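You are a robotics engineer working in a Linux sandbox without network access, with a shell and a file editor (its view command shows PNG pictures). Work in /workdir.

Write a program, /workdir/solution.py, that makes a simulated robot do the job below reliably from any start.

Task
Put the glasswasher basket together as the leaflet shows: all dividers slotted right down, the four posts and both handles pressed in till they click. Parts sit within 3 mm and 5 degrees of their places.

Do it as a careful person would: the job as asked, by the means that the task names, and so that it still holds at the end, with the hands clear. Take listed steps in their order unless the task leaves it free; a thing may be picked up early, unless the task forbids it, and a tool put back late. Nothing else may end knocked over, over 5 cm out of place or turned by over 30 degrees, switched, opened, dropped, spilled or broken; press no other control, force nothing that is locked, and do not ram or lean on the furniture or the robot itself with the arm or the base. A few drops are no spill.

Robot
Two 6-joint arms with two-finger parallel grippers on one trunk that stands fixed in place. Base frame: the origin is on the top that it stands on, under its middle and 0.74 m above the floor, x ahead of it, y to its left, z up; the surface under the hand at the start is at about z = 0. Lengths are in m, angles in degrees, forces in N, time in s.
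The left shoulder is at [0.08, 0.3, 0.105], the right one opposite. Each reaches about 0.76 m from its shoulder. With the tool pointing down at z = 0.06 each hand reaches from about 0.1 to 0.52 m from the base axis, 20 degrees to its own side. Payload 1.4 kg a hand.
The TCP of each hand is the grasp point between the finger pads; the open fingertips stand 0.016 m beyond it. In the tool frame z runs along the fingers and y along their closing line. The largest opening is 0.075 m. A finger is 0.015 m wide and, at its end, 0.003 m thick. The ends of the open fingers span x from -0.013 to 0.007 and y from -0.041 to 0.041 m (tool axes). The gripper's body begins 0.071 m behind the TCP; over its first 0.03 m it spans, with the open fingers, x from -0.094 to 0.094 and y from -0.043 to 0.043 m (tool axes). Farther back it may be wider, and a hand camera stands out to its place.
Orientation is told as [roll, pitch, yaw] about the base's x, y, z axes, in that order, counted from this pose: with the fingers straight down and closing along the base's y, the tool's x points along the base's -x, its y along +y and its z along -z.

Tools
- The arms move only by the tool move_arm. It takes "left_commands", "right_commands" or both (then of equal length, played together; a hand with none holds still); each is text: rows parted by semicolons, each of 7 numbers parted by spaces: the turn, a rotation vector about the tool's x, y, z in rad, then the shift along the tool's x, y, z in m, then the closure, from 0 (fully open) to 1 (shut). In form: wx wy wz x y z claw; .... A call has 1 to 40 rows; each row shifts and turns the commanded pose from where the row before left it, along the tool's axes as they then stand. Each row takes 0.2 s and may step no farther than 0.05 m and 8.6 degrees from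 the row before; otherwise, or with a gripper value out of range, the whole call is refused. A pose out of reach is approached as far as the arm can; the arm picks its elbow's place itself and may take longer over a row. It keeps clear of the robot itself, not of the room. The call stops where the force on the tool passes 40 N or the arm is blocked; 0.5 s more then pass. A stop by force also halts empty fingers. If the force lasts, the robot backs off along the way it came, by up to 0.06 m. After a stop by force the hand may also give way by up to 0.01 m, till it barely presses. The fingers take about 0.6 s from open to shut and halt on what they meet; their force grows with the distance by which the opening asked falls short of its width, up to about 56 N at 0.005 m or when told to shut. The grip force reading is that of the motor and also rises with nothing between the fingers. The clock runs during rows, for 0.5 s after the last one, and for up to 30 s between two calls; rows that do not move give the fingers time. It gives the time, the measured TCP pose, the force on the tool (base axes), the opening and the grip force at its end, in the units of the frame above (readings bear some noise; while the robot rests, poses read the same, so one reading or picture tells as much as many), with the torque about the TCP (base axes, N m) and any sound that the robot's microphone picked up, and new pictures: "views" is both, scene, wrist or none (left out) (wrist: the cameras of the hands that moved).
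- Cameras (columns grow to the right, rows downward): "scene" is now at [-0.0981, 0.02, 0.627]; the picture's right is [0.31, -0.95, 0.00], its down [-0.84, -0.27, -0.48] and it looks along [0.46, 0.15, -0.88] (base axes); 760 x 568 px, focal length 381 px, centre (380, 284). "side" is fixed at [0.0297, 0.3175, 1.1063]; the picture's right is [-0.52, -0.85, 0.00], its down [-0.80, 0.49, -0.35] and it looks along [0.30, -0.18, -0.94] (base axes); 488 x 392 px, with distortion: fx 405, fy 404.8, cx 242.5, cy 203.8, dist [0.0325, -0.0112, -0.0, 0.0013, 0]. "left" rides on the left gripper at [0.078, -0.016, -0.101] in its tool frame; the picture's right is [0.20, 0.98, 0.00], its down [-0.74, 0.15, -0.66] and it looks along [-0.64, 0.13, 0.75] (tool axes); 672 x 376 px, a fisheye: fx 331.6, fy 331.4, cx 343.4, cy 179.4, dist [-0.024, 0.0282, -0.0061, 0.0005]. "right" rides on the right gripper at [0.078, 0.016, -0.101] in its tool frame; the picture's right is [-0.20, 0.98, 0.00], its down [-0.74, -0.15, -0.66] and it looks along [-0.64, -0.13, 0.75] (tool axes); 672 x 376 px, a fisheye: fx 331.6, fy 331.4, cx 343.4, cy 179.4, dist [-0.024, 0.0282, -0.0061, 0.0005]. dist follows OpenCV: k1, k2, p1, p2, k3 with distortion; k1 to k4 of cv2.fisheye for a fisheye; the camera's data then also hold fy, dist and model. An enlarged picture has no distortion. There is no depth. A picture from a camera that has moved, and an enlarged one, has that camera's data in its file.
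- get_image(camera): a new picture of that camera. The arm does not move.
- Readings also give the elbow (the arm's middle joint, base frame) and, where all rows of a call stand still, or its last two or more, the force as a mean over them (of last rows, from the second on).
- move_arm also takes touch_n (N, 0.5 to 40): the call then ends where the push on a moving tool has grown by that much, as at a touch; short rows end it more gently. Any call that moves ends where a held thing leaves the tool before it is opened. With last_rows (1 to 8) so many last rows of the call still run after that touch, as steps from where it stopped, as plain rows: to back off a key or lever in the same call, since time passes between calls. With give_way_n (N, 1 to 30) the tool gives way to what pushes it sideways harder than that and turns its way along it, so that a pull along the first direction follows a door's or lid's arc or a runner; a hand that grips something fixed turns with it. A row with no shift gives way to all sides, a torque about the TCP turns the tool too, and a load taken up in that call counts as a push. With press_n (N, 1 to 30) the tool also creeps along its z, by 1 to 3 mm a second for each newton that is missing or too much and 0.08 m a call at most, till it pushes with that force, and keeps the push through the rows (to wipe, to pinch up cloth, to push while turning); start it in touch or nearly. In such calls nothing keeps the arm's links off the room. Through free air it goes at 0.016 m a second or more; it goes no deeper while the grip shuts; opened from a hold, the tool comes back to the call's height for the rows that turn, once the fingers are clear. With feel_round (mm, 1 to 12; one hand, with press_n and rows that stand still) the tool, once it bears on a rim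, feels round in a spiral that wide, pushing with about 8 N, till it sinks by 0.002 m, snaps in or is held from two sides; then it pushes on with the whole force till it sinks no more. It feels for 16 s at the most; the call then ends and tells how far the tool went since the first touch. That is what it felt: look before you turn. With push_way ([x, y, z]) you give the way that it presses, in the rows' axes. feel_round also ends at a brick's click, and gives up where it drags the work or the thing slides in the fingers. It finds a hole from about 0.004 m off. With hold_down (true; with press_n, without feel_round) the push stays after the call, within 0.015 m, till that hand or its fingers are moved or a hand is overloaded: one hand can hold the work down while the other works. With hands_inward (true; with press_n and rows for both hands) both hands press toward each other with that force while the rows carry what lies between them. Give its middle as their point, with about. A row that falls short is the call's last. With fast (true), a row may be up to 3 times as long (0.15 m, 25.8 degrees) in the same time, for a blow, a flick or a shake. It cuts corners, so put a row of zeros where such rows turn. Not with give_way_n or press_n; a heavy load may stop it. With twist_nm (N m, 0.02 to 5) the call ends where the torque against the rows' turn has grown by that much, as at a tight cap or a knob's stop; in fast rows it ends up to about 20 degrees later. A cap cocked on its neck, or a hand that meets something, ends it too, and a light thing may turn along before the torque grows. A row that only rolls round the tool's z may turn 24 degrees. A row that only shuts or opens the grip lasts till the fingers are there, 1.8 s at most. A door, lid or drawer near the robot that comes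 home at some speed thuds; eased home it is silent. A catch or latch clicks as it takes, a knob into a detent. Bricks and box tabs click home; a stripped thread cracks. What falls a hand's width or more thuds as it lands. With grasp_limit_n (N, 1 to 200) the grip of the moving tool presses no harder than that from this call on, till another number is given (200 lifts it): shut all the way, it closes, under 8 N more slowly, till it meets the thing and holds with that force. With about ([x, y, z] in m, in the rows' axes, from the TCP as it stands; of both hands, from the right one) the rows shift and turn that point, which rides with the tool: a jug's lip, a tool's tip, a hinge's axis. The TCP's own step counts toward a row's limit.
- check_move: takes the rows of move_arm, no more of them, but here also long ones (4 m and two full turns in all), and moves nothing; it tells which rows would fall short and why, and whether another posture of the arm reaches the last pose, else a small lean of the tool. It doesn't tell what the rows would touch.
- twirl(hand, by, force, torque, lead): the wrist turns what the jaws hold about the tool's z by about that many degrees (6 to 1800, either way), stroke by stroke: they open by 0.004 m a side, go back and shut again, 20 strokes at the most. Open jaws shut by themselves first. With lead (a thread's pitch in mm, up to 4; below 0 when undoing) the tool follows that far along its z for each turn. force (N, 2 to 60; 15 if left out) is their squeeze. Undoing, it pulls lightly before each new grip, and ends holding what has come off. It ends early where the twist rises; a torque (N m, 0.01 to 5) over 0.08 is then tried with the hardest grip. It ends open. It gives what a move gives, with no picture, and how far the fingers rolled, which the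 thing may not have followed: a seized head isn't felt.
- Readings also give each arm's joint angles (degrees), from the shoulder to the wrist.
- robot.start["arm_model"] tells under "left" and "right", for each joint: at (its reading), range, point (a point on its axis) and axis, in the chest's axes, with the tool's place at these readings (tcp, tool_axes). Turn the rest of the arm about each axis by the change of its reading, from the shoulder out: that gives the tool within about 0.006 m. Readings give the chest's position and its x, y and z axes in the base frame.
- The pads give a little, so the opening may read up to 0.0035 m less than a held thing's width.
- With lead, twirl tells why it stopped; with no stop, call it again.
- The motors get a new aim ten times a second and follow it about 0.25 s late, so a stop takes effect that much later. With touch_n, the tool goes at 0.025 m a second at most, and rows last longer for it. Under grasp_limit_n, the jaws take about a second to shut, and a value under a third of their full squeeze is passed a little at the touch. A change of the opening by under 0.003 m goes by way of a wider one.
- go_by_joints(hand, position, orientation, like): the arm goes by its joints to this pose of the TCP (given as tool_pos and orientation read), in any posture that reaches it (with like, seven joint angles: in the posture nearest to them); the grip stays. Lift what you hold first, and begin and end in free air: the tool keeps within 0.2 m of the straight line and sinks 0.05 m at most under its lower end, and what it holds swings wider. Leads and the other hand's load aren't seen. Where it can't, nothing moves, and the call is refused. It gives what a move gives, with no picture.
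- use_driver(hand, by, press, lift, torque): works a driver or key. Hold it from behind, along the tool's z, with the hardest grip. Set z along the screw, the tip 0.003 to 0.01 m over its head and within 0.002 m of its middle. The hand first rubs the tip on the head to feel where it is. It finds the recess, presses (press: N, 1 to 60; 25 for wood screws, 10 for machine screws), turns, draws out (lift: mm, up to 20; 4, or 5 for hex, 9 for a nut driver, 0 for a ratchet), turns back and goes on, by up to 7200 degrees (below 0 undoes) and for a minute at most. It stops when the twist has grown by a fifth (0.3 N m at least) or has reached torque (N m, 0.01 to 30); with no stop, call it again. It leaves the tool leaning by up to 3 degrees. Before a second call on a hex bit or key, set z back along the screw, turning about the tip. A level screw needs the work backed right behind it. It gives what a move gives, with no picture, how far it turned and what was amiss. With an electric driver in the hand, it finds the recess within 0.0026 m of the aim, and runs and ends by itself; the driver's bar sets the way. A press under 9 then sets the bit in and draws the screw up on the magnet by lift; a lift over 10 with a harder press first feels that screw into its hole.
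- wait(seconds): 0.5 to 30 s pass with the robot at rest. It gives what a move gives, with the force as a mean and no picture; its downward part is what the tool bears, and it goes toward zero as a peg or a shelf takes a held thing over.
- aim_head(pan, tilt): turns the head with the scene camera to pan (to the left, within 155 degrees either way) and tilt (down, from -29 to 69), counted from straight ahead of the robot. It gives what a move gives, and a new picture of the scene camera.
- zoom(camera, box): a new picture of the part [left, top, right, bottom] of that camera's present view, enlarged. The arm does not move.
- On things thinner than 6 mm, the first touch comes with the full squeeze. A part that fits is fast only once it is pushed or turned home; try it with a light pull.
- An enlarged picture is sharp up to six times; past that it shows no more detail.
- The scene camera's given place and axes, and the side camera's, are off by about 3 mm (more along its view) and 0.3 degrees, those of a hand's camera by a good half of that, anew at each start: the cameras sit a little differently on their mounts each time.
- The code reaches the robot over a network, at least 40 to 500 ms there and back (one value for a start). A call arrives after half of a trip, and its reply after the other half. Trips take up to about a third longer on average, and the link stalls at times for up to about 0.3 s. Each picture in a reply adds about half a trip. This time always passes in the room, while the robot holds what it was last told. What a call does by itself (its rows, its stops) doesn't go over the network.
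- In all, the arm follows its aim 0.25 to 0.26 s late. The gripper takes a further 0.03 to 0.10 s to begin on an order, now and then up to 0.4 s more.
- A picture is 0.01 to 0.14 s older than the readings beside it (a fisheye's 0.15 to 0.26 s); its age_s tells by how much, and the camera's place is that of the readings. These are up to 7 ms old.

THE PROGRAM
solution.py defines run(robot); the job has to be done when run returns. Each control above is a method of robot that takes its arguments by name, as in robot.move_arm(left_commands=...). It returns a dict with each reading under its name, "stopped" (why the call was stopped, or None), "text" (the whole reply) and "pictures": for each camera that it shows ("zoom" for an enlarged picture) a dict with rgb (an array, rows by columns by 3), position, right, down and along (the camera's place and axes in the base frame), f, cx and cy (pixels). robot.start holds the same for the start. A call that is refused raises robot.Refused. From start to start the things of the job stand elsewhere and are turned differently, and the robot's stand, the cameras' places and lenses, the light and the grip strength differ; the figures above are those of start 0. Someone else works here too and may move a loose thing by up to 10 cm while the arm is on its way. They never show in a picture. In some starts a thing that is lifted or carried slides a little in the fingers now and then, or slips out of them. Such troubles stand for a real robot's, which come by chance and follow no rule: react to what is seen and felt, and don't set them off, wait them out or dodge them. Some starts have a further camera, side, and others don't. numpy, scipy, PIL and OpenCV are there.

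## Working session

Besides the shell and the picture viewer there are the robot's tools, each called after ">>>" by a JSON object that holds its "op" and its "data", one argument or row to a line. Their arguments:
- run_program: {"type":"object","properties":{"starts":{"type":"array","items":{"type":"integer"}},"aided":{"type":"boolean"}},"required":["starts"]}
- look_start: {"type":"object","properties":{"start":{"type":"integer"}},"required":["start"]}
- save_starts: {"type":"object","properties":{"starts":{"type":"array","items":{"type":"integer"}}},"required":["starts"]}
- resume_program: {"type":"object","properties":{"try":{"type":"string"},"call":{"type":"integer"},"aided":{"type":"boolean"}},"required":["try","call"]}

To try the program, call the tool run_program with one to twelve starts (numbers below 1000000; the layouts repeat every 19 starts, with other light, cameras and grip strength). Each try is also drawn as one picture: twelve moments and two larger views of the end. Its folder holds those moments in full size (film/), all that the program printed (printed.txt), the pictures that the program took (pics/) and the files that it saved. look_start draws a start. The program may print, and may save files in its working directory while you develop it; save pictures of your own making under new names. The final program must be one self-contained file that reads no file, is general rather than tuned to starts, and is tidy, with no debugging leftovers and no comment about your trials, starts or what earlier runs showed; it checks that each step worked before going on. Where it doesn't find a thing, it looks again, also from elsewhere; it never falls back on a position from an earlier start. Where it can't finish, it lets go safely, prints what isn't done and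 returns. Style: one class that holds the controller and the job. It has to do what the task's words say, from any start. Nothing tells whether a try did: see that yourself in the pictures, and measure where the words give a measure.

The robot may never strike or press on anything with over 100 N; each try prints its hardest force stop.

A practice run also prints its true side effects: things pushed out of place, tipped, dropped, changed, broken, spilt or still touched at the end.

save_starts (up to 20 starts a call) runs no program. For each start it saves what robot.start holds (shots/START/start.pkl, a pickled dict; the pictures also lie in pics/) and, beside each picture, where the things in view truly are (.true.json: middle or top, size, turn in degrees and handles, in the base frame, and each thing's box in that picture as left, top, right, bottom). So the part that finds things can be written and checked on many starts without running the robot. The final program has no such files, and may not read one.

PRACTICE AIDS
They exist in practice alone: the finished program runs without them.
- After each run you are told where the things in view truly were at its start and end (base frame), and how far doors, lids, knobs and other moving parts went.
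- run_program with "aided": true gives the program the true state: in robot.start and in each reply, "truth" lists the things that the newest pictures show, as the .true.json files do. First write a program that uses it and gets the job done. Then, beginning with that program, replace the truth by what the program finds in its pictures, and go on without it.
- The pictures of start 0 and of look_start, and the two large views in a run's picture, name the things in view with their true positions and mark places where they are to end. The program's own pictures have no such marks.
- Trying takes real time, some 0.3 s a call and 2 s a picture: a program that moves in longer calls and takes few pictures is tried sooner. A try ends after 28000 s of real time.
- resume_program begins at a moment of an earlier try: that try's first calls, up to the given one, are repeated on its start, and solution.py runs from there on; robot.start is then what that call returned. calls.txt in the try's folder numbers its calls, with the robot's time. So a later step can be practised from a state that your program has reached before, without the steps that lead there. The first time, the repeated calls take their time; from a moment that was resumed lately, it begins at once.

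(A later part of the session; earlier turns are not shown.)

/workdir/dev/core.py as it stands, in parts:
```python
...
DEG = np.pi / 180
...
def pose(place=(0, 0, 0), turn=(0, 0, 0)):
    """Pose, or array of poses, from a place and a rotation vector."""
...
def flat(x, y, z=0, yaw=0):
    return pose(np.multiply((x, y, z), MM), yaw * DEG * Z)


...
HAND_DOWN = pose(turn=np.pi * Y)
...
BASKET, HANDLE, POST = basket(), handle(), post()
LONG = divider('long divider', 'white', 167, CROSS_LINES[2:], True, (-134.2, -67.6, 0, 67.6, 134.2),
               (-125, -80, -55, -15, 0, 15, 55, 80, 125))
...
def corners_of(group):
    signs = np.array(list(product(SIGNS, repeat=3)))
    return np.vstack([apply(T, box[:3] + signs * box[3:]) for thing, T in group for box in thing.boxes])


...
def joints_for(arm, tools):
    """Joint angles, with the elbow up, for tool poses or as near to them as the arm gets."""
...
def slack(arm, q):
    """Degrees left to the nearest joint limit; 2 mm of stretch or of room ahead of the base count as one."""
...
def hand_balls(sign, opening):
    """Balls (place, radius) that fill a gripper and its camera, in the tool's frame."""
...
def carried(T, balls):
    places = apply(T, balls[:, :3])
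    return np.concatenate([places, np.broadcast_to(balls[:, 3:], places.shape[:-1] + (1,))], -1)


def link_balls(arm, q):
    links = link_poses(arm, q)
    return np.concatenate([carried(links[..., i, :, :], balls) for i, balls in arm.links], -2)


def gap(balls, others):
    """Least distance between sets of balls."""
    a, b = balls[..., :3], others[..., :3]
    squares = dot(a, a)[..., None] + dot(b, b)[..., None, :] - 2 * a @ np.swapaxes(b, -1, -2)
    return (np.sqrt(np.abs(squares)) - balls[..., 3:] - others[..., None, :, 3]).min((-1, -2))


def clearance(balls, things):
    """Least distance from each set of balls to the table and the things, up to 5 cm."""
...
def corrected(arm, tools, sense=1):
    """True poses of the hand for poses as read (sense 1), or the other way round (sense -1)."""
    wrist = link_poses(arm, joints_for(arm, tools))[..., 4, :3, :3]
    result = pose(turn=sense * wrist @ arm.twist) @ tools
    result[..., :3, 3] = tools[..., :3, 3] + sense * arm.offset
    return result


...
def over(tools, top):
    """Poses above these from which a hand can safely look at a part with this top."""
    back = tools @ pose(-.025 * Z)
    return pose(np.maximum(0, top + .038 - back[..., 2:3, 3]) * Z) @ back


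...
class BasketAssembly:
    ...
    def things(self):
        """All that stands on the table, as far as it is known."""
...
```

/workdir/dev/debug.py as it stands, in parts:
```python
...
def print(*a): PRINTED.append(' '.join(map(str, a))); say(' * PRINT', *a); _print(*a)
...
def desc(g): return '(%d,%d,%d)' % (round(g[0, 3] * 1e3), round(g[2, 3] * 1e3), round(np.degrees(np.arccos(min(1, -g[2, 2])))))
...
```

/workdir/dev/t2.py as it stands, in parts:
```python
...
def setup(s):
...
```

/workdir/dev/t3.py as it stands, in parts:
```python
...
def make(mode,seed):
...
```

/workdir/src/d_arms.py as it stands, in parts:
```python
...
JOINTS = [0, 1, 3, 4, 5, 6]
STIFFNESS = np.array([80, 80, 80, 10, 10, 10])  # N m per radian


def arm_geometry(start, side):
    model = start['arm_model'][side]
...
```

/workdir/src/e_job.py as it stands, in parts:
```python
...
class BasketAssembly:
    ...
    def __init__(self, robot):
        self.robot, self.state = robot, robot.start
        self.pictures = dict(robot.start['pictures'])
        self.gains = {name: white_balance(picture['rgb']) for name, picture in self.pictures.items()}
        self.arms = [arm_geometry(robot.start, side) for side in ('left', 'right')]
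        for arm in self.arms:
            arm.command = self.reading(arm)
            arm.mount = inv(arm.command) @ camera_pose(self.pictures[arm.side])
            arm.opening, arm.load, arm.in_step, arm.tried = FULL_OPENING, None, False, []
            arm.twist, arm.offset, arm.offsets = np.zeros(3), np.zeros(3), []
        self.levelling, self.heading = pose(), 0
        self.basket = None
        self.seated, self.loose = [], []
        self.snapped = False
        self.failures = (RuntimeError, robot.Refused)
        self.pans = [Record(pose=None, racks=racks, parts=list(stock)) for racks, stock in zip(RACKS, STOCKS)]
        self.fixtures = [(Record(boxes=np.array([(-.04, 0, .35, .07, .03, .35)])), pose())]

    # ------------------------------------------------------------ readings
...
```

```bash
cd /workdir && cat src/f_steps.py
```

```text
    # ------------------------------------------------------------ steps

    def survey(self):
        """Finds the basket and the pans, and where the hands truly are."""
        unknown = (Record(boxes=np.array([(.4, 0, 0, .3, 1, .095)])), pose())
        self.fixtures.append(unknown)
        for arm in self.arms:
            self.park(arm)
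        self.fixtures.pop()
        self.find_basket()
        for pan in self.pans:
            self.find_pan(pan)
        self.fence_off_leaflet()
        for arm in self.arms:
            self.calibrate(arm)
            self.park(arm)

    def fence_off_leaflet(self):
        """The leaflet leans close behind the basket, between the pans."""
        middle = self.basket[:3, 3]
        side = unit(self.pans[0].pose[:3, 3] - self.pans[1].pose[:3, 3])
        ahead = np.cross(side, Z) * np.sign(np.cross(side, Z) @ middle)
        depth = ((corners_of([(BASKET, self.basket)]) - middle) @ ahead).max() + .02
        foot = frame(middle + depth * ahead, [ahead, np.cross(Z, ahead), Z])
        self.fixtures.append((Record(boxes=np.array([(.05, 0, .14, .05, .21, .14)])),
                              foot @ pose(turn=18 * DEG * Y)))

    def calibrate(self, arm):
        middle = self.basket[:3, 3]
        toward = unit((middle - arm.points[0]) * (1, 1, 0))
        heading = pose(turn=np.arctan2(toward[1], toward[0]) * Z)
        choices = np.array(list(product((.08, .12, .16, .2), (10, 20, 30))))
        tools = np.array([pose(middle - short * toward + .16 * Z) @ heading @ pose(turn=-tilt * DEG * Y) @ HAND_DOWN
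                          for short, tilt in choices])
        costs = self.stance_costs(arm, tools, FULL_OPENING, lambda T: raised(T, -.02), self.things())
        for index in np.argsort(costs + choices @ (10, .05))[:3]:
            self.travel(arm, tools[index])
            with suppress(RuntimeError):
                return self.locate_hand(arm, self.assembly(), self.basket)
        raise RuntimeError(f'the {arm.side} hand cannot be located')

    def fetch(self, kind, places):
        """Takes a part that stands loose in the basket, or else one from its pan; gives the arm."""
        pan = next(pan for pan, stock in zip(self.pans, STOCKS) if any(each is kind for each, _ in stock))
        if self.loose:
            stock, where, group, things = self.loose, self.basket, self.assembly(), []
        else:
            self.find_pan(pan)
            stock, where, group = pan.parts, pan.pose, pan.parts + pan.racks
            things = placed(self.basket, self.assembly())
        sources = [T for each, T in placed(self.basket, self.loose) + placed(pan.pose, pan.parts) if each is kind]
        if not sources:
            raise RuntimeError(f'no {kind.name} is left')
        plan = self.plan(kind, sources, places, 0 if self.loose else None)
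        arm, tool = plan.arm, plan.pose @ plan.grip
        top = corners_of([(kind, plan.pose)])[:, 2].max()
        arm.opening = max(kind.thickness + .016, .028)
        arm.tried.append(tool)
        self.travel(arm, over(tool, top))
        for station in (over(tool, top - .018), tool):
            self.locate_hand(arm, group, where, things)
            self.settle(arm, station)
        self.set_opening(arm, 0)
        if not self.holds(arm, kind):
            raise RuntimeError(f'the fingers missed the {kind.name}')
        grip = inv(plan.pose) @ self.tool(arm)
        grip = pose(grip[:3, 3] * (1, 0, 1), np.cross(grip[:3, 1], Y)) @ pose(turn=turn_of(grip))
        stock.pop([i for i, (each, _) in enumerate(stock) if each is kind][plan.source])
        arm.load = Record(kind=kind, grip=grip, first_grip=grip, slide=np.zeros(6), plan=plan, pan=pan)
        arm.tried.clear()
        self.snapped = False
        self.lift(arm)
        return arm

    def lift(self, arm):
        """Raises the held part clear, starting with a light pull; one that is fast is let go again."""
        kind, start, before = arm.load.kind, arm.command, self.load_in_basket(arm)[:3, 3]
        if (np.abs(before) > (.19, .15, .075)).any():
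            return self.glide(arm, raised(start, .045), step=.008)
        if not self.snapped:
            self.glide(arm, raised(start, .03), step=.008)
            if self.load_in_basket(arm)[2, 3] > before[2] + .012 or self.state[arm.side + '_force'][2] > -8:
                return self.glide(arm, raised(start, max(.03, .09 - before[2])), step=.008)
            self.glide(arm, start)
        self.snapped = kind.pins
        self.leave(arm, final=True)
        raise RuntimeError(f'the {kind.name} is fast')

    def come_down(self, arm, command, sway):
        """Reaches a pose from above with every joint turning the same way each time."""
        above = raised(command, .03)
        aside = tool_at(arm, joints_for(arm, above) + sway)
        self.glide(arm, raised(arm.command, above[2, 3] - arm.command[2, 3]), aside, aside, above, above,
                   *between(above, command, .006), step=.009, rest=3)

    def miss(self, arm, local, height=None, share=.8):
        """Looks where the held part is.  Gives how far its ends are from their places, its lean,
        and the command that takes away a share of the miss and, if wanted, brings it to a height."""
        seen = self.sight_load(arm)
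        goal, ends = self.basket @ local, arm.load.kind.ends
        off = inv(goal) @ seen
        rise = 0 if height is None else height - off[2, 3]
        wanted = goal @ pose(off[:3, 3] * (1 - share, 1 - share, 1) + share * rise * Z, (1 - share) * turn_of(off))
        command = corrected(arm, wanted @ inv(seen) @ corrected(arm, arm.command), -1)
        return apply(off, ends) - ends, np.linalg.norm(off[:2, 2]), command

    def load_in_basket(self, arm):
        return inv(self.basket) @ self.tool(arm) @ inv(arm.load.grip)

    def height(self, arm, local):
        return (self.load_in_basket(arm) - local)[2, 3]

    def enter(self, arm, local):
        """Brings the held part close over its place, then tries it lightly till it goes in."""
        kind = arm.load.kind
        q = joints_for(arm, arm.command)
        rise = q - joints_for(arm, raised(arm.command, -.018))
        sway = np.sign(rise) * np.maximum(np.array([1.2, 2, 2, 2, 2, 2.5]) * DEG - np.abs(rise), 0)
        self.sight_load(arm)
        command = corrected(arm, raised(self.basket @ local, kind.entry + .01) @ arm.load.grip, -1)
        for share in (1, .8, .6, .6, .6):
            self.come_down(arm, command, sway)
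            ends, lean, command = self.miss(arm, local, kind.entry + .005, share)
            if np.abs(ends[:, :2]).max() < 2.2 * MM and np.ptp(ends[:, 2]) < 3 * MM and lean < 1.5 * DEG:
                break
        for count, depth in enumerate([.014] + [.001] * 9):
            self.come_down(arm, raised(command, -depth), sway)
            aside = min(count, 2.2) * np.array([np.cos(2.4 * count), np.sin(2.4 * count)])
            ends, _, command = self.miss(arm, flat(*aside) @ local)
            if ends[:, 2].max() < kind.entry - .0045 and np.abs(ends[:, 1]).max() < .005:
                return
        raise RuntimeError(f'the {kind.name} does not go in')

    def slot_down(self, arm, local):
        """Lowers a divider in its channels; where its slots meet others, it may need a shove."""
        self.glide(arm, raised(arm.command, .04 - self.height(arm, local)), step=.005)
        ends, _, command = self.miss(arm, local)
        if np.abs(ends[:, 1]).max() > .005:
            raise RuntimeError(f'the {arm.load.kind.name} has missed its channel')
        self.glide(arm, command, raised(command, .02 - self.height(arm, local)), step=.003)
        lengthwise = (self.basket @ local)[:3, 0]
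        for shove in (.005, -.005, .009, -.009):
            if self.height(arm, local) > .027:
                self.glide(arm, pose(shove * lengthwise) @ arm.command, arm.command, step=.002)
        if self.height(arm, local) > .027:
            self.glide(arm, self.reading(arm))
        else:
            self.glide(arm, raised(arm.command, -.002 - self.height(arm, local)), step=.004)

    def press_home(self, arm, local):
        """Pushes a handle or a post straight down, harder and harder, till it snaps in."""
        self.glide(arm, raised(arm.command, -self.height(arm, local)), step=.003)
        resting, start, q = arm.command, self.reading(arm), joints_for(arm, arm.command)
        lever = (self.basket @ local - self.tool(arm))[:3, 3]
        give = jacobian(arm, q).T @ np.r_[-Z, np.cross(Z, lever)] / STIFFNESS
        for force in np.arange(2.5, 21, 2.5):
            if self.snapped or np.linalg.norm((self.reading(arm) - start)[:3, 3]) > .012:
                break
            self.glide(arm, tool_at(arm, q + force * give), step=.004, rest=1)
        self.glide(arm, resting)
        if not self.snapped and self.miss(arm, local)[0][:, 2].max() > .008:
            raise RuntimeError(f'the {arm.load.kind.name} has missed its hole')

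    def release(self, arm):
        opening, arm.load = arm.load.kind.thickness + .012, None
        self.set_opening(arm, opening)
        self.glide(arm, raised(arm.command, .04))
        self.park(arm)

    def inspect(self, kind, guesses):
        """Measures a part that stands near one of these poses in the basket."""
        view = self.scene_view(corners_of(placed(self.basket, [(BASKET, pose())] + [(kind, T) for T in guesses])))
        self.check_basket(view)
        view.things = placed(self.basket, [each for each in self.assembly() if each[1] is not guesses[0]])
        result = max((fit([(kind, pose())], view, self.basket @ guess, (1, .5, .3), (1, .5, 1.5), enough=.6)
                      for guess in guesses), key=lambda result: result.quality)
        return inv(self.basket) @ result.pose if result.quality > .5 else None

    def leave(self, arm, final):
        """Lets the held part go in the basket and notes how it stands there; tells if it is done."""
        kind, last = arm.load.kind, self.load_in_basket(arm)
        places = next(places for each, places in STEPS if each is kind)
        last, place = min(product(last @ kind.turns, places),
                          key=lambda pair: np.abs((pair[0] - pair[1]) * (1, 1, 1, 10)).sum())
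        self.loose.append((kind, last))
        self.release(arm)
        self.loose.clear()
        stands = self.inspect(kind, [place, last] if last[2, 3] > place[2, 3] + .01 else [place])
        done = self.snapped or final and not kind.pins and sits(kind, stands, place)
        if done:
            self.seated.append((kind, place))
        else:
            self.loose.append((kind, last if stands is None else stands))
        return done

    def install(self, arm, places):
        """Puts the held part in the place that was planned for it, if its grip allows."""
        kind, plan = arm.load.kind, arm.load.plan
        options = [(*self.fitting_costs(arm, kind, place, arm.load.grip[None]), place) for place in places]
        _, (goal,), place = min(options, key=lambda option: option[0][0] + 10 * (option[2] is not plan.place))
        final, local = place is plan.goal or len(places) == 1, inv(self.basket) @ goal
        self.travel(arm, raised(goal, kind.entry + HOVER) @ arm.load.grip)
        self.enter(arm, local)
        if not kind.pins:
            self.slot_down(arm, local)
        elif final:
            self.press_home(arm, local)
        else:
            self.glide(arm, raised(arm.command, .004 - self.height(arm, local)), step=.003)
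        if not self.leave(arm, final) and final:
            raise RuntimeError(f'the {kind.name} is not right down')

    def seek(self, arm):
        """Looks for a part that has slipped out: in its place, and where it was taken from."""
        kind, plan, pan = arm.load.kind, arm.load.plan, arm.load.pan
        self.release(arm)
        stands = self.inspect(kind, [plan.place, inv(self.basket) @ plan.pose])
        if stands is not None and (np.abs(stands[:2, 3]) < (.19, .15)).all():
            self.loose.append((kind, stands))
        elif stands is not None:
            pan.parts.append((kind, inv(pan.pose) @ self.basket @ stands))
        else:
            print(f'A {kind.name} has slipped out and is lost')

    def recover(self):
        """Gets the hands clear after a step has failed, and looks where the basket is."""
        for arm in self.arms:
            if arm.load and not self.holds(arm, arm.load.kind):
                self.seek(arm)
            if not arm.load and arm.opening == 0:
                self.set_opening(arm, .035)
            if arm.load:
                self.glide(arm, self.reading(arm))
                self.lift(arm)
            else:
                if self.tool(arm)[2, 3] < .15:
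                    self.glide(arm, raised(self.reading(arm), .01), raised(self.reading(arm), .06))
                self.park(arm)
        if not self.check_basket(self.scene_view(corners_of([(BASKET, self.basket)]))):
            for arm in self.arms:
                self.park(arm)
            self.find_basket()

    def put_back(self, arm):
        """Sets the held part down where it was taken from."""
        tool = arm.load.plan.pose @ arm.load.grip
        with suppress(*self.failures):
            self.travel(arm, raised(tool, .035))
        for _ in range(60):
            if self.tool(arm)[2, 3] > tool[2, 3] and self.state[arm.side + '_force'][2] < 8:
                self.glide(arm, raised(arm.command, -.005))
        self.release(arm)

    def open_places(self, places):
        return [place for place in places if not any(place is taken for _, taken in self.seated)]

    def fit_next(self, kind, places):
        """Fits one more part, trying again after what goes wrong."""
        count, failures = len(self.seated), 0
        while len(self.seated) == count:
            try:
                if failures:
                    self.recover()
                if len(self.seated) == count:
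                    self.install(next((arm for arm in self.arms if arm.load), None) or self.fetch(kind, places), places)
            except self.failures as failure:
                failures += 1
                if failures == ATTEMPTS:
                    raise
                print('Trying again:', failure)

    def run(self):
        try:
            self.survey()
            for kind, places in STEPS:
                while self.open_places(places):
                    self.fit_next(kind, self.open_places(places))
            self.seated = [(kind, place) for kind, place in self.seated
                           if sits(kind, self.inspect(kind, [place]), place)]
        except self.failures as failure:
            print('Stopped:', failure)
            for arm in self.arms:
                with suppress(*self.failures):
                    (self.put_back if arm.load else self.park)(arm)
        for kind, places in STEPS:
            if self.open_places(places):
                print(f'Not done: {len(self.open_places(places))} of the {kind.name}s')


def run(robot):
    BasketAssembly(robot).run()
```

```bash
cd /workdir && cat dev/t3.py && cat dev/debug.py && cat build.sh
```

```text
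# planner on layouts with random hand errors and (optionally) the whole work turned/shifted:  t3.py MODE seeds...
from t2 import *
from multiprocessing import Pool
def plan_all(job):
    out=[]; worst=0
    for kind,places in STEPS:
        pan=[p for p in job.pans if any(k is kind for k,_ in p.parts)][0]; places=list(places)
        while places:
            try:
                idx=[i for i,(k,T) in enumerate(pan.parts) if k is kind]
                p=job.plan(kind,[pan.pose@pan.parts[i][1] for i in idx],places); txt='%s%s %.1f'%(p.arm.side[0],desc(p.grip),p.cost); c=p.cost
                del pan.parts[idx[p.source]]
                if p.goal is not p.place:
                    job.loose=[(kind,p.place)]; txt+=' R'
                    p=job.plan(kind,[job.basket@p.place]+[pan.pose@T for k,T in pan.parts if k is kind],places,0); txt+=' AGAIN'*(p.goal is not p.place)
                    job.loose=[]
                place=p.goal
            except RuntimeError as e: out.append(kind.name[:5]+' FAIL%d'%len(places)); break
            places=[q for q in places if q is not place]
            if c>17 or 'AGAIN' in txt: out.append(kind.name[:5]+' '+txt)
            job.seated.append((kind,place))
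    return out
def make(mode,seed):
    r=np.random.default_rng(seed); s=16 if mode=='16' else seed%19 if mode in('same','near') else int(r.choice([1,2,3,4,5,6,8,10,11,12,13,14,15,17,18]))
    while True:
        job=setup(s); M=pose()
        if mode=='near': M=pose([r.normal()*.015,r.normal()*.03,0],r.normal()*3*DEG*Z)
        if mode=='turn':
            a=r.choice([-1,1])*r.uniform(15,48); c=job.basket[:3,3]*1
            M=pose([r.uniform(.3,.38),-a/44*r.uniform(.05,.18),0])@pose(turn=a*DEG*Z)@pose(-c)
        job.basket=M@job.basket; job.fixtures[1]=(job.fixtures[1][0],M@job.fixtures[1][1])
        for p in job.pans: p.pose=M@p.pose
        feet=np.array([(.06,.3,.03,.06),(.06,-.3,.03,.06),(-.02,0,.03,.05)])
        if mode!='turn' or clearance(feet+(0,0,.04,0),[t for t in job.things() if t is not job.fixtures[0]])>0 and max(np.hypot(*(p.pose[:2,3]-(.08,.3*np.sign(p.pose[1,3])))) for p in job.pans)<.58: break
    for a in job.arms: a.twist=r.normal(size=3)*1.7*DEG; a.offset=r.normal(size=3)*4*MM
    return s,job
def one(a):
    s,job=make(*a); o=plan_all(job)
    return a[1],s,'B(%.2f,%.2f,%d) H(%.2f,%.2f) P(%.2f,%.2f)'%(*job.basket[:2,3],turn_of(job.basket)[2]/DEG,*job.pans[0].pose[:2,3],*job.pans[1].pose[:2,3]),o
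if __name__=='__main__':
    R=Pool(2).map(one,[(sys.argv[1],s) for s in range(int(sys.argv[2]),int(sys.argv[3]))],1)
    for r in R:
        if any('FAIL' in x or 'AGAIN' in x for x in r[3]) or len(sys.argv)>4: print(*r)
    print('failed',sum(any('FAIL' in x for x in r[3]) for r in R),'of',len(R))


# ================================================================ debug
import time, pickle, traceback, os, sys
np.set_printoptions(precision=2, suppress=True, linewidth=220)
LOG = open('log.txt', 'w', buffering=1)
_print = print
def say(*a): _print(*a, file=LOG)
PRINTED = []
def print(*a): PRINTED.append(' '.join(map(str, a))); say(' * PRINT', *a); _print(*a)
def overlay(view, m, T):
    im = cv2.resize(np.uint8(np.clip(view.image[:, :, ::-1], 0, 255)), None, fx=1.5, fy=1.5, interpolation=cv2.INTER_CUBIC)
    for u, f, e in zip(project(view, apply(T, m.points))[0], m.found, m.error):
        if np.abs(u).max() < 5000:
            cv2.circle(im, tuple(int(a) for a in ((u + .5) * 1.5 - .5) * 16), 18, (0, 255, 0) if f and abs(e) < 1 else (0, 255, 255) if f else (255, 0, 255), -1, cv2.LINE_AA, 4)
    return im
_solve, COUNT = solve, [0]
os.makedirs('fits', exist_ok=True)
def solve(sightings, doubts, enough=.75, tries=4, start=0):
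    t = time.process_time(); r = _solve(sightings, doubts, enough, tries, start); group = sightings[0][0]
    if doubts[0].sigma[0] < .11 * DEG and r.quality > .55: return r
    COUNT[0] += 1
    say('   fit %d %s q=%.2f %s %s' % (COUNT[0], group[0][0].name[:6], r.quality, r.shares, [int(m.telling.sum()) for m in r.matches]), *[np.round(np.r_[x[:3] / DEG, x[3:] / MM], 1) for x in r.state], 'cpu %.2f' % (time.process_time() - t))
    index = lambda k: next((i for i, x in enumerate(SHAPES) if x is k), None)
    names = lambda g: [(index(k), T) for k, T in g if index(k) is not None]
    pickle.dump(dict(truth=Spy.truth, doubts=[vars(d) for d in doubts], enough=enough, tries=tries, start=start, places=r.places, quality=r.quality, state=r.state,
        sightings=[(names(g), T, dict(call=v.call, gain=v.gain, pose=v.pose, focal=v.focal, centre=v.centre, things=names(v.things), balls=np.float32(v.balls)), n) for g, T, v, n in sightings]), open('fits/%03d.pkl' % COUNT[0], 'wb'))
    return r
SHAPES = [BASKET, LONG, CROSS, HANDLE, POST] + [k for r in RACKS for k, _ in r]
class Spy:
    truth = None
    def __init__(s, robot): s.robot = robot; s.start = robot.start; s.Refused = robot.Refused; s.n = 0; s.pics = 0
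    def __getattr__(s, name):
        def call(**k):
            r = getattr(s.robot, name)(**k); s.n += 1; s.last = r
            if name == 'zoom' and r.get('truth'): Spy.truth = {**(Spy.truth or {}), k['camera']: r['truth']}
            return r
        return call
def desc(g): return '(%d,%d,%d)' % (round(g[0, 3] * 1e3), round(g[2, 3] * 1e3), round(np.degrees(np.arccos(min(1, -g[2, 2])))))
class Debug(BasketAssembly):
    def __init__(s, robot): super().__init__(Spy(robot)); s.moves = []
    def note(s, *v): say(' *', *[np.round(a * 1e3, 1).tolist() if isinstance(a, np.ndarray) and v[0] == 'align' else round(float(a), 4) if isinstance(a, float) else a for a in v])
    def miss(s, arm, local, *a, **k):
        r = super().miss(arm, local, *a, **k); s.note('align', r[0], 'lean %.1f' % (r[1] / DEG)); return r
    def inspect(s, kind, guesses):
        r = super().inspect(kind, guesses); s.note('align', 'inspect', kind.name, len(guesses), None if r is None else apply(inv(guesses[0]) @ r, kind.ends) - kind.ends); return r
    def view(s, camera, picture, correction):
        v = super().view(camera, picture, correction); v.call = s.robot.n; v.gain = s.gains[camera]; return v
    def play(s, arm, commands, rest=2, **o):
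        commands = list(commands); want = commands[-1] if commands else arm.command
        try: return super().play(arm, commands, rest, **o)
        finally: s.played(arm, commands, want, o)
    def played(s, arm, commands, want, o):
        st = s.state; M = s.reading(arm); h = arm.side
        extra = [l for l in st['text'].split('\n') if 'reach' in l or not l.startswith(('left', 'right', 'chest', 'head', 'time_s'))]
        say('  #%d %s t=%.0f n=%d p %s lag %s %s F %s w %.4f q %s' % (s.robot.n, h[0], st['time_s'], len(commands), M[:3, 3] * 1e3, (want - M)[:3, 3] * 1e3, turn_of(want @ inv(M)) / DEG, st[h + '_force'], st[h + '_gripper_width'], np.round(s.joints(arm) / DEG)), o or '', extra or '')
        s.moves.append((s.robot.n, h, want, {k: v for k, v in st.items() if k != 'pictures'}))
def traced(name):
    def f(s, *a, **k):
        if name not in ('learn_hand', 'route', 'plan'): say(name, '#%d' % s.robot.n, *[getattr(x, 'name', getattr(x, 'side', '')) or (x[:3, 3] * 1e3 if isinstance(x, np.ndarray) and x.shape == (4, 4) else '') for x in a])
        t = time.process_time()
        if name in ('fetch', 'enter', 'recover'): s.snapshot()
        if name == 'recover': pass
        r = getattr(BasketAssembly, name)(s, *a, **k)
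        if name == 'plan': say('  plan', r.arm.side, desc(r.grip), 'cost %.1f' % r.cost, r.pose[:3, 3] * 1e3, 'to', r.place[:3, 3] * 1e3, 'RELAY' * (r.goal is not r.place), 'cpu %.1f' % (time.process_time() - t))
        if name == 'learn_hand': say('  hand', a[0].twist / DEG, a[0].offset * 1e3)
        if name == 'route' and time.process_time() - t > 2: say('  route cpu %.1f' % (time.process_time() - t))
        return r
    return f
for _n in 'survey install fetch plan enter slot_down press_home get_in_step release lift seek put_back find_basket search_pan park learn_hand route calibrate recover'.split():
    if hasattr(BasketAssembly, _n): setattr(Debug, _n, traced(_n))
KINDS = {k.name: k for k in (BASKET, LONG, CROSS, HANDLE, POST)}
PLACES = [p for _, ps in STEPS for p in ps]
class _P(pickle.Pickler):
    def persistent_id(s, o): return next((str(i) for i, k in enumerate(SHAPES + PLACES) if k is o), None)
class _U(pickle.Unpickler):
    def persistent_load(s, n): return (SHAPES + PLACES)[int(n)]
def snapshot(s):
    d = {k: v for k, v in s.__dict__.items() if k not in ('robot', 'moves', 'state', 'pictures', 'failures')}
    d['pictures'] = {c: {**p, 'rgb': p['rgb'].shape} for c, p in s.pictures.items()}
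    _P(open('fits/state%04d.pkl' % s.robot.n, 'wb')).dump(d)
def restore(robot, run, call):
    s = Debug.__new__(Debug); s.__dict__.update(_U(open('/workdir/runs/%s/fits/state%04d.pkl' % (run, call), 'rb')).load())
    for p in s.pictures.values(): p['rgb'] = np.zeros(p['rgb'], np.uint8)
    s.robot = Spy(robot); s.robot.n = call; s.moves = []; s.failures = (RuntimeError, robot.Refused); s.state = s.robot.wait(seconds=.5); return s
Debug.snapshot = snapshot
def guarded(job, f):
    t = time.time()
    try: f()
    except Exception as e: say(traceback.format_exc()); print('ERR', repr(e)[:200])
    say('cpu %.0f real %.0f' % (time.process_time(), time.time() - t)); print('seated', len(job.seated)); pickle.dump(job.moves, open('moves.pkl', 'wb'))
def run(robot):
    job = Debug(robot); guarded(job, job.run)
def shot(name, view): cv2.imwrite(name + '.jpg', np.uint8(np.clip(view.image[:, :, ::-1], 0, 255)), [1, 90])
#!/bin/bash
# build.sh [debug|final]: joins the sources into core.py and writes solution.py
cd /workdir; cat src/[a-z]_*.py > dev/core.py
if [ "$1" = final ]; then cp dev/core.py solution.py; elif [ -n "$1" ]; then cat dev/core.py dev/debug.py > solution.py; [ -f "dev/$1.py" ] && [ "$1" != debug ] && cat "dev/$1.py" >> solution.py; fi; true
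```

```bash
cd /workdir && cat dev/t2.py && python3 - <<'E'
import sys; sys.path.insert(0,'/workdir/dev'); from ed import sub
sub('src/e_job.py', """        self.fixtures = [(Record(boxes=np.array([(-.04, 0, .35, .07, .03, .35)])), pose())]
""", """        self.fixtures = list(MAST)
""")
sub('src/d_arms.py', """STIFFNESS = np.array([80, 80, 80, 10, 10, 10])  # N m per radian
""", """STIFFNESS = np.array([80, 80, 80, 10, 10, 10])  # N m per radian
MAST = [(Record(boxes=np.array([(0, 0, .06, .045, .045, .06)])), pose()),
        (Record(boxes=np.array([(0, 0, .27, .028, .028, .27)])), pose(.1 * Z, -22 * DEG * Y))]
""")
sub('dev/t3.py', "job.fixtures[1]=(job.fixtures[1][0],M@job.fixtures[1][1])", "job.fixtures[-1]=(job.fixtures[-1][0],M@job.fixtures[-1][1])")
sub('dev/t3.py', "if t is not job.fixtures[0]]", "if not any(t is m for m in MAST)]")
E
./build.sh; cd dev; time OMP_NUM_THREADS=1 python3 t3.py 16 0 12 v
```

```text
from core import *
import pickle,time,sys,lay
np.set_printoptions(precision=3,suppress=True,linewidth=200)
def setup(s):
    st=pickle.load(open(f'/workdir/shots/{s}/start.pkl','rb'))
    job=BasketAssembly(Record(start=st,Refused=KeyError)); d={t['name']:t for t in lay.things(s)}
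    P=lambda n,a:pose([*d[n]['centre'][:2],0],(d[n]['yaw']+a)*DEG*Z)
    job.basket=P('glasswasher basket',0); job.pans[0].pose=P('basket handle pan',90); job.pans[1].pose=P('basket post pan',90)
    job.pictures['scene']=dict(position=np.array([-.088,0,.6345]))
    ahead=unit(np.cross(job.pans[0].pose[:3,3]-job.pans[1].pose[:3,3],Z)); side=np.cross(Z,ahead)
    foot=job.basket[:3,3]+ahead*(((corners_of([(BASKET,job.basket)])-job.basket[:3,3])@ahead).max()+.02)
    job.fixtures.append((Record(boxes=np.array([(.05,0,.14,.05,.21,.14)])),frame(foot,[ahead,side,Z])@pose(turn=18*DEG*Y)))
    job.state=dict(st)
    for arm in job.arms:
        T=pose(arm.points[0] * (1, 1, 0) + (.24, .02 * arm.sign, .38), -80 * DEG * Y) @ HAND_DOWN
        job.state[arm.side+'_tool_pos']=T[:3,3]; job.state[arm.side+'_orientation']=[0,-80,0]; job.state[arm.side+'_joint angles']=np.insert(joints_for(arm,T)/DEG,2,0)
    return job
def desc(g): return '(%d,%d,%d)'%(round(g[0,3]*1e3),round(g[2,3]*1e3),round(np.degrees(np.arccos(min(1,-g[2,2])))))
if __name__=='__main__':
 for s in map(int,sys.argv[1:]):
    job=setup(s); t=time.time(); print('layout',s)
    for kind,places in STEPS:
        pan=[p for p in job.pans if any(k is kind for k,_ in p.parts)][0]; o=[]; places=list(places)
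        while places:
            try:
                idx=[i for i,(k,T) in enumerate(pan.parts) if k is kind]
                p=job.plan(kind,[pan.pose@pan.parts[i][1] for i in idx],places); txt='%s%s %.1f'%(p.arm.side[0],desc(p.grip),p.cost)
                del pan.parts[idx[p.source]]
                if p.goal is not p.place:
                    job.loose=[(kind,p.place)]
                    p=job.plan(kind,[job.basket@p.place]+[pan.pose@T for k,T in pan.parts if k is kind],places,0); txt+=' R %s%s %.1f'%(p.arm.side[0],desc(p.grip),p.cost)+' AGAIN'*(p.goal is not p.place)
                    job.loose=[]
                place=p.goal
            except RuntimeError as e: txt='FAIL '+str(e); place=places[0]
            places=[q for q in places if q is not place]
            o.append(txt); job.seated.append((kind,place))
        print('  ',kind.name,' | '.join(o))
    print('  time %.1f'%(time.time()-t))
0 16 B(0.35,0.13,-142) H(0.65,0.35) P(0.18,-0.17) ['handl l(-56,63,63) 18.5']
1 16 B(0.35,0.13,-142) H(0.65,0.35) P(0.18,-0.17) []
2 16 B(0.35,0.13,-142) H(0.65,0.35) P(0.18,-0.17) ['handl FAIL1']
3 16 B(0.35,0.13,-142) H(0.65,0.35) P(0.18,-0.17) ['long  FAIL1', 'handl FAIL1']
4 16 B(0.35,0.13,-142) H(0.65,0.35) P(0.18,-0.17) []
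5 16 B(0.35,0.13,-142) H(0.65,0.35) P(0.18,-0.17) ['handl l(-56,63,63) 23.7']
6 16 B(0.35,0.13,-142) H(0.65,0.35) P(0.18,-0.17) []
7 16 B(0.35,0.13,-142) H(0.65,0.35) P(0.18,-0.17) ['handl l(-56,63,63) 21.1']
8 16 B(0.35,0.13,-142) H(0.65,0.35) P(0.18,-0.17) ['long  l(-80,53,35) 24.0', 'handl FAIL1']
9 16 B(0.35,0.13,-142) H(0.65,0.35) P(0.18,-0.17) []
10 16 B(0.35,0.13,-142) H(0.65,0.35) P(0.18,-0.17) ['handl l(-56,63,63) 21.5']
11 16 B(0.35,0.13,-142) H(0.65,0.35) P(0.18,-0.17) []
failed 3 of 12
real	1m9.946s
user	2m4.097s
sys	0m2.738s
```

```bash
cd /workdir/dev && cat > t4.py <<'E'
from t3 import *
def parts(job,arm,tools,opening,away,things):
    tools=tools.reshape(-1,4,4); st=np.stack([tools,away(tools)],1)
    q=joints_for(arm,corrected(arm,st,-1)); room=slack(arm,q)
    hand,links=carried(st,hand_balls(arm.sign,opening)),link_balls(arm,q)
    balls=np.concatenate([hand,links[...,7:,:]],2)
    return room,clearance(balls,things)*1e3,np.minimum(gap(hand,links[...,:7,:]),gap(hand,arm.foot))*1e3
for seed in (2,3,8):
    s,job=make('16',seed); pan=job.pans[0]; print('seed',seed,job.arms[0].twist/DEG,job.arms[0].offset*1e3)
    for kind in (LONG,HANDLE):
        if kind is HANDLE: pan.parts=pan.parts[2:]
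        srcs=[pan.pose@T for k,T in pan.parts if k is kind]; src=max(srcs,key=lambda T:T[0,3]); arm=job.arms[0]
        if kind is LONG: pan.parts=[p for p in pan.parts if p[0] is not LONG or np.allclose(pan.pose@p[1],src)]
        else: pan.parts=[p for p in pan.parts if np.allclose(pan.pose@p[1],src)]
        top=corners_of([(kind,src)])[:,2].max(); tools=src@kind.turns[:,None]@kind.grips
        room,free,own=parts(job,arm,tools,kind.thickness+.016,lambda T:over(T,top),job.things()+[(kind,src)])
        sc=np.minimum(room.min(1),free.min(1)); print(kind.name,src[:3,3])
        for i in np.argsort(-sc)[:4]: print('   ',desc(kind.grips[i%len(kind.grips)]),room[i],free[i])
        if kind is LONG: pan.parts=setup(16).pans[0].parts
E
OMP_NUM_THREADS=1 python3 t4.py
```

```text
seed 2 [ 0.321 -0.889 -0.702] [-9.766  7.199  4.577]
long divider [0.643 0.336 0.004]
    (-125,53,45) [38.105 34.561] [ 8.    23.864]
    (-125,53,30) [20.762 14.154] [ 8.    22.986]
    (-80,53,50) [36.339 33.242] [ 8.    24.362]
    (-55,53,50) [31.635 27.84 ] [ 8.    24.362]
handle [0.753 0.341 0.006]
    (-56,63,10) [0. 0.] [ 8.    23.317]
    (-56,63,20) [0. 0.] [ 8.    23.059]
    (-56,63,30) [0. 0.] [ 8.    23.277]
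    (-56,63,40) [0. 0.] [ 8.    23.913]
seed 3 [ 3.47  -4.345  0.711] [-2.271 -1.811 -0.862]
long divider [0.643 0.336 0.004]
    (-125,53,45) [32.525 26.223] [ 8.    23.864]
    (-80,53,50) [29.749 24.818] [ 8.    24.362]
    (-55,53,50) [24.003 19.752] [ 8.    24.362]
    (-125,53,40) [26.451 20.031] [ 8.    23.467]
handle [0.753 0.341 0.006]
    (-56,63,30) [0. 0.] [ 8.    23.277]
    (-56,63,20) [0. 0.] [ 8.    23.059]
    (-56,63,50) [0. 0.] [ 8.    24.907]
    (-56,63,40) [0. 0.] [ 8.    23.913]
seed 8 [-2.955 -2.272 -2.314] [-1.406 -9.25  -0.756]
long divider [0.643 0.336 0.004]
    (-125,53,45) [36.409 29.567] [ 8.    23.864]
    (-125,53,30) [17.351 10.282] [ 8.    22.986]
    (-80,53,50) [34.513 29.081] [ 8.    24.362]
    (-55,53,50) [28.962 24.261] [ 8.    24.362]
handle [0.753 0.341 0.006]
    (-56,63,30) [0. 0.] [ 8.    23.277]
    (-56,63,20) [0. 0.] [ 8.    23.059]
    (-56,63,50) [0. 0.] [ 8.    24.907]
    (-56,63,40) [0. 0.] [ 8.    23.913]
```

```bash
cd /workdir/dev && cat > t4.py <<'E'
from t3 import *
def parts(job,arm,tools,opening,away,things):
    tools=tools.reshape(-1,4,4); st=np.stack([tools,away(tools)],1)
    q=joints_for(arm,corrected(arm,st,-1)); room=slack(arm,q)
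    hand,links=carried(st,hand_balls(arm.sign,opening)),link_balls(arm,q)
    balls=np.concatenate([hand,links[...,7:,:]],2)
    return room,clearance(hand,things)*1e3,clearance(links[...,7:,:],things)*1e3,q/DEG
if __name__=='__main__':
  for seed in (2,3,8):
    s,job=make('16',seed); pan=job.pans[0]; print('seed',seed,job.arms[0].twist/DEG,job.arms[0].offset*1e3)
    kind=HANDLE;  pan.parts=pan.parts[2:]
    srcs=[pan.pose@T for k,T in pan.parts if k is kind]; src=max(srcs,key=lambda T:T[0,3]); arm=job.arms[0]
    pan.parts=[p for p in pan.parts if np.allclose(pan.pose@p[1],src)]
    top=corners_of([(kind,src)])[:,2].max()
    for u,v,tilt in [(-56,63,t) for t in (50,54,57,60,63,66,70)]+[(-60,63,63),(-60,55,63),(-58,68,63),(-58,68,66)]:
        g=flat(u,0,v)@pose(turn=-tilt*DEG*Y)@HAND_DOWN
        tools=src@kind.turns@g
        room,free,fl,q=parts(job,arm,tools,kind.thickness+.016,lambda T:over(T,top),job.things()+[(kind,src)])
        i=room.min(1).argmax(); print('   ',u,v,tilt,room[i],free[i],fl[i],q[i,0].round())
E
OMP_NUM_THREADS=1 python3 t4.py
```

```text
seed 2 [ 0.321 -0.889 -0.702] [-9.766  7.199  4.577]
    -56 63 50 [0. 0.] [ 8.    24.907] [50. 50.] [-12.  69.  23.  52.  54. -37.]
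    -56 63 54 [0. 0.] [ 8.    25.394] [50. 50.] [-13.  70.  23.  47.  51. -35.]
    -56 63 57 [0. 0.] [ 8.    25.791] [50. 50.] [-14.  70.  23.  44.  49. -34.]
    -56 63 60 [0. 0.] [ 8.    26.214] [50. 50.] [-14.  71.  23.  40.  47. -32.]
    -56 63 63 [0. 0.] [ 3.148 26.662] [50. 50.] [-15.  72.  23.  36.  45. -30.]
    -56 63 66 [3.701 4.237] [-3.84  27.135] [50. 50.] [-15.  67.  35.  25.  44. -28.]
    -56 63 70 [ 9.148 10.337] [-12.236  27.328] [50. 50.] [-16.  63.  46.  14.  41. -24.]
    -60 63 63 [0.526 0.534] [ 3.148 27.707] [50. 50.] [-15.  70.  25.  35.  45. -30.]
    -60 55 63 [1.45  0.534] [-4.622 27.707] [50. 50.] [-15.  70.  29.  32.  45. -30.]
    -58 68 63 [0.    0.043] [ 8.   27.12] [50. 50.] [-15.  71.  23.  37.  45. -30.]
    -58 68 66 [3.676 4.729] [ 1.008 27.583] [50. 50.] [-15.  66.  35.  26.  43. -28.]
seed 3 [ 3.47  -4.345  0.711] [-2.271 -1.811 -0.862]
    -56 63 50 [0. 0.] [ 8.    24.907] [50. 50.] [-14.  68.  23.  58.  50. -43.]
    -56 63 54 [0. 0.] [ 8.    25.394] [50. 50.] [-15.  69.  23.  54.  47. -41.]
    -56 63 57 [0. 0.] [ 8.    25.791] [50. 50.] [-15.  69.  23.  51.  45. -40.]
    -56 63 60 [0. 0.] [ 8.    26.214] [50. 50.] [-16.  70.  23.  47.  43. -38.]
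    -56 63 63 [0. 0.] [ 3.148 26.662] [50. 50.] [-16.  71.  23.  44.  41. -37.]
    -56 63 66 [0. 0.] [-3.84  27.135] [50. 50.] [-17.  71.  23.  40.  39. -35.]
    -56 63 70 [1.677 1.859] [-12.236  27.328] [50. 50.] [-17.  69.  30.  30.  37. -32.]
    -60 63 63 [0. 0.] [ 3.148 27.707] [50. 50.] [-16.  71.  23.  44.  41. -37.]
    -60 55 63 [0. 0.] [-4.622 27.707] [50. 50.] [-16.  71.  23.  43.  41. -37.]
    -58 68 63 [0. 0.] [ 8.   27.12] [50. 50.] [-16.  70.  23.  44.  41. -37.]
    -58 68 66 [0. 0.] [ 1.008 27.583] [50. 50.] [-17.  71.  23.  40.  39. -35.]
seed 8 [-2.955 -2.272 -2.314] [-1.406 -9.25  -0.756]
    -56 63 50 [0. 0.] [ 8.    24.907] [50. 50.] [-13.  68.  23.  55.  57. -37.]
    -56 63 54 [0. 0.] [ 8.    25.394] [50. 50.] [-14.  68.  23.  51.  54. -36.]
    -56 63 57 [0. 0.] [ 8.    25.791] [50. 50.] [-15.  69.  23.  48.  52. -34.]
    -56 63 60 [0. 0.] [ 8.    26.214] [50. 50.] [-15.  69.  23.  44.  50. -32.]
    -56 63 63 [0. 0.] [ 3.148 26.662] [50. 50.] [-16.  70.  23.  40.  48. -31.]
    -56 63 66 [3.004 2.517] [-3.84  27.135] [50. 50.] [-16.  66.  34.  31.  46. -28.]
    -56 63 70 [9.016 9.122] [-12.236  27.328] [50. 50.] [-17.  61.  46.  18.  44. -25.]
    -60 63 63 [0. 0.] [ 3.148 27.707] [50. 50.] [-16.  70.  23.  41.  48. -31.]
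    -60 55 63 [0.434 0.   ] [-4.622 27.707] [50. 50.] [-16.  70.  25.  39.  48. -31.]
    -58 68 63 [0. 0.] [ 8.   27.12] [50. 50.] [-16.  70.  23.  41.  48. -31.]
    -58 68 66 [2.872 2.964] [ 1.008 27.583] [50. 50.] [-16.  65.  33.  31.  46. -29.]
```

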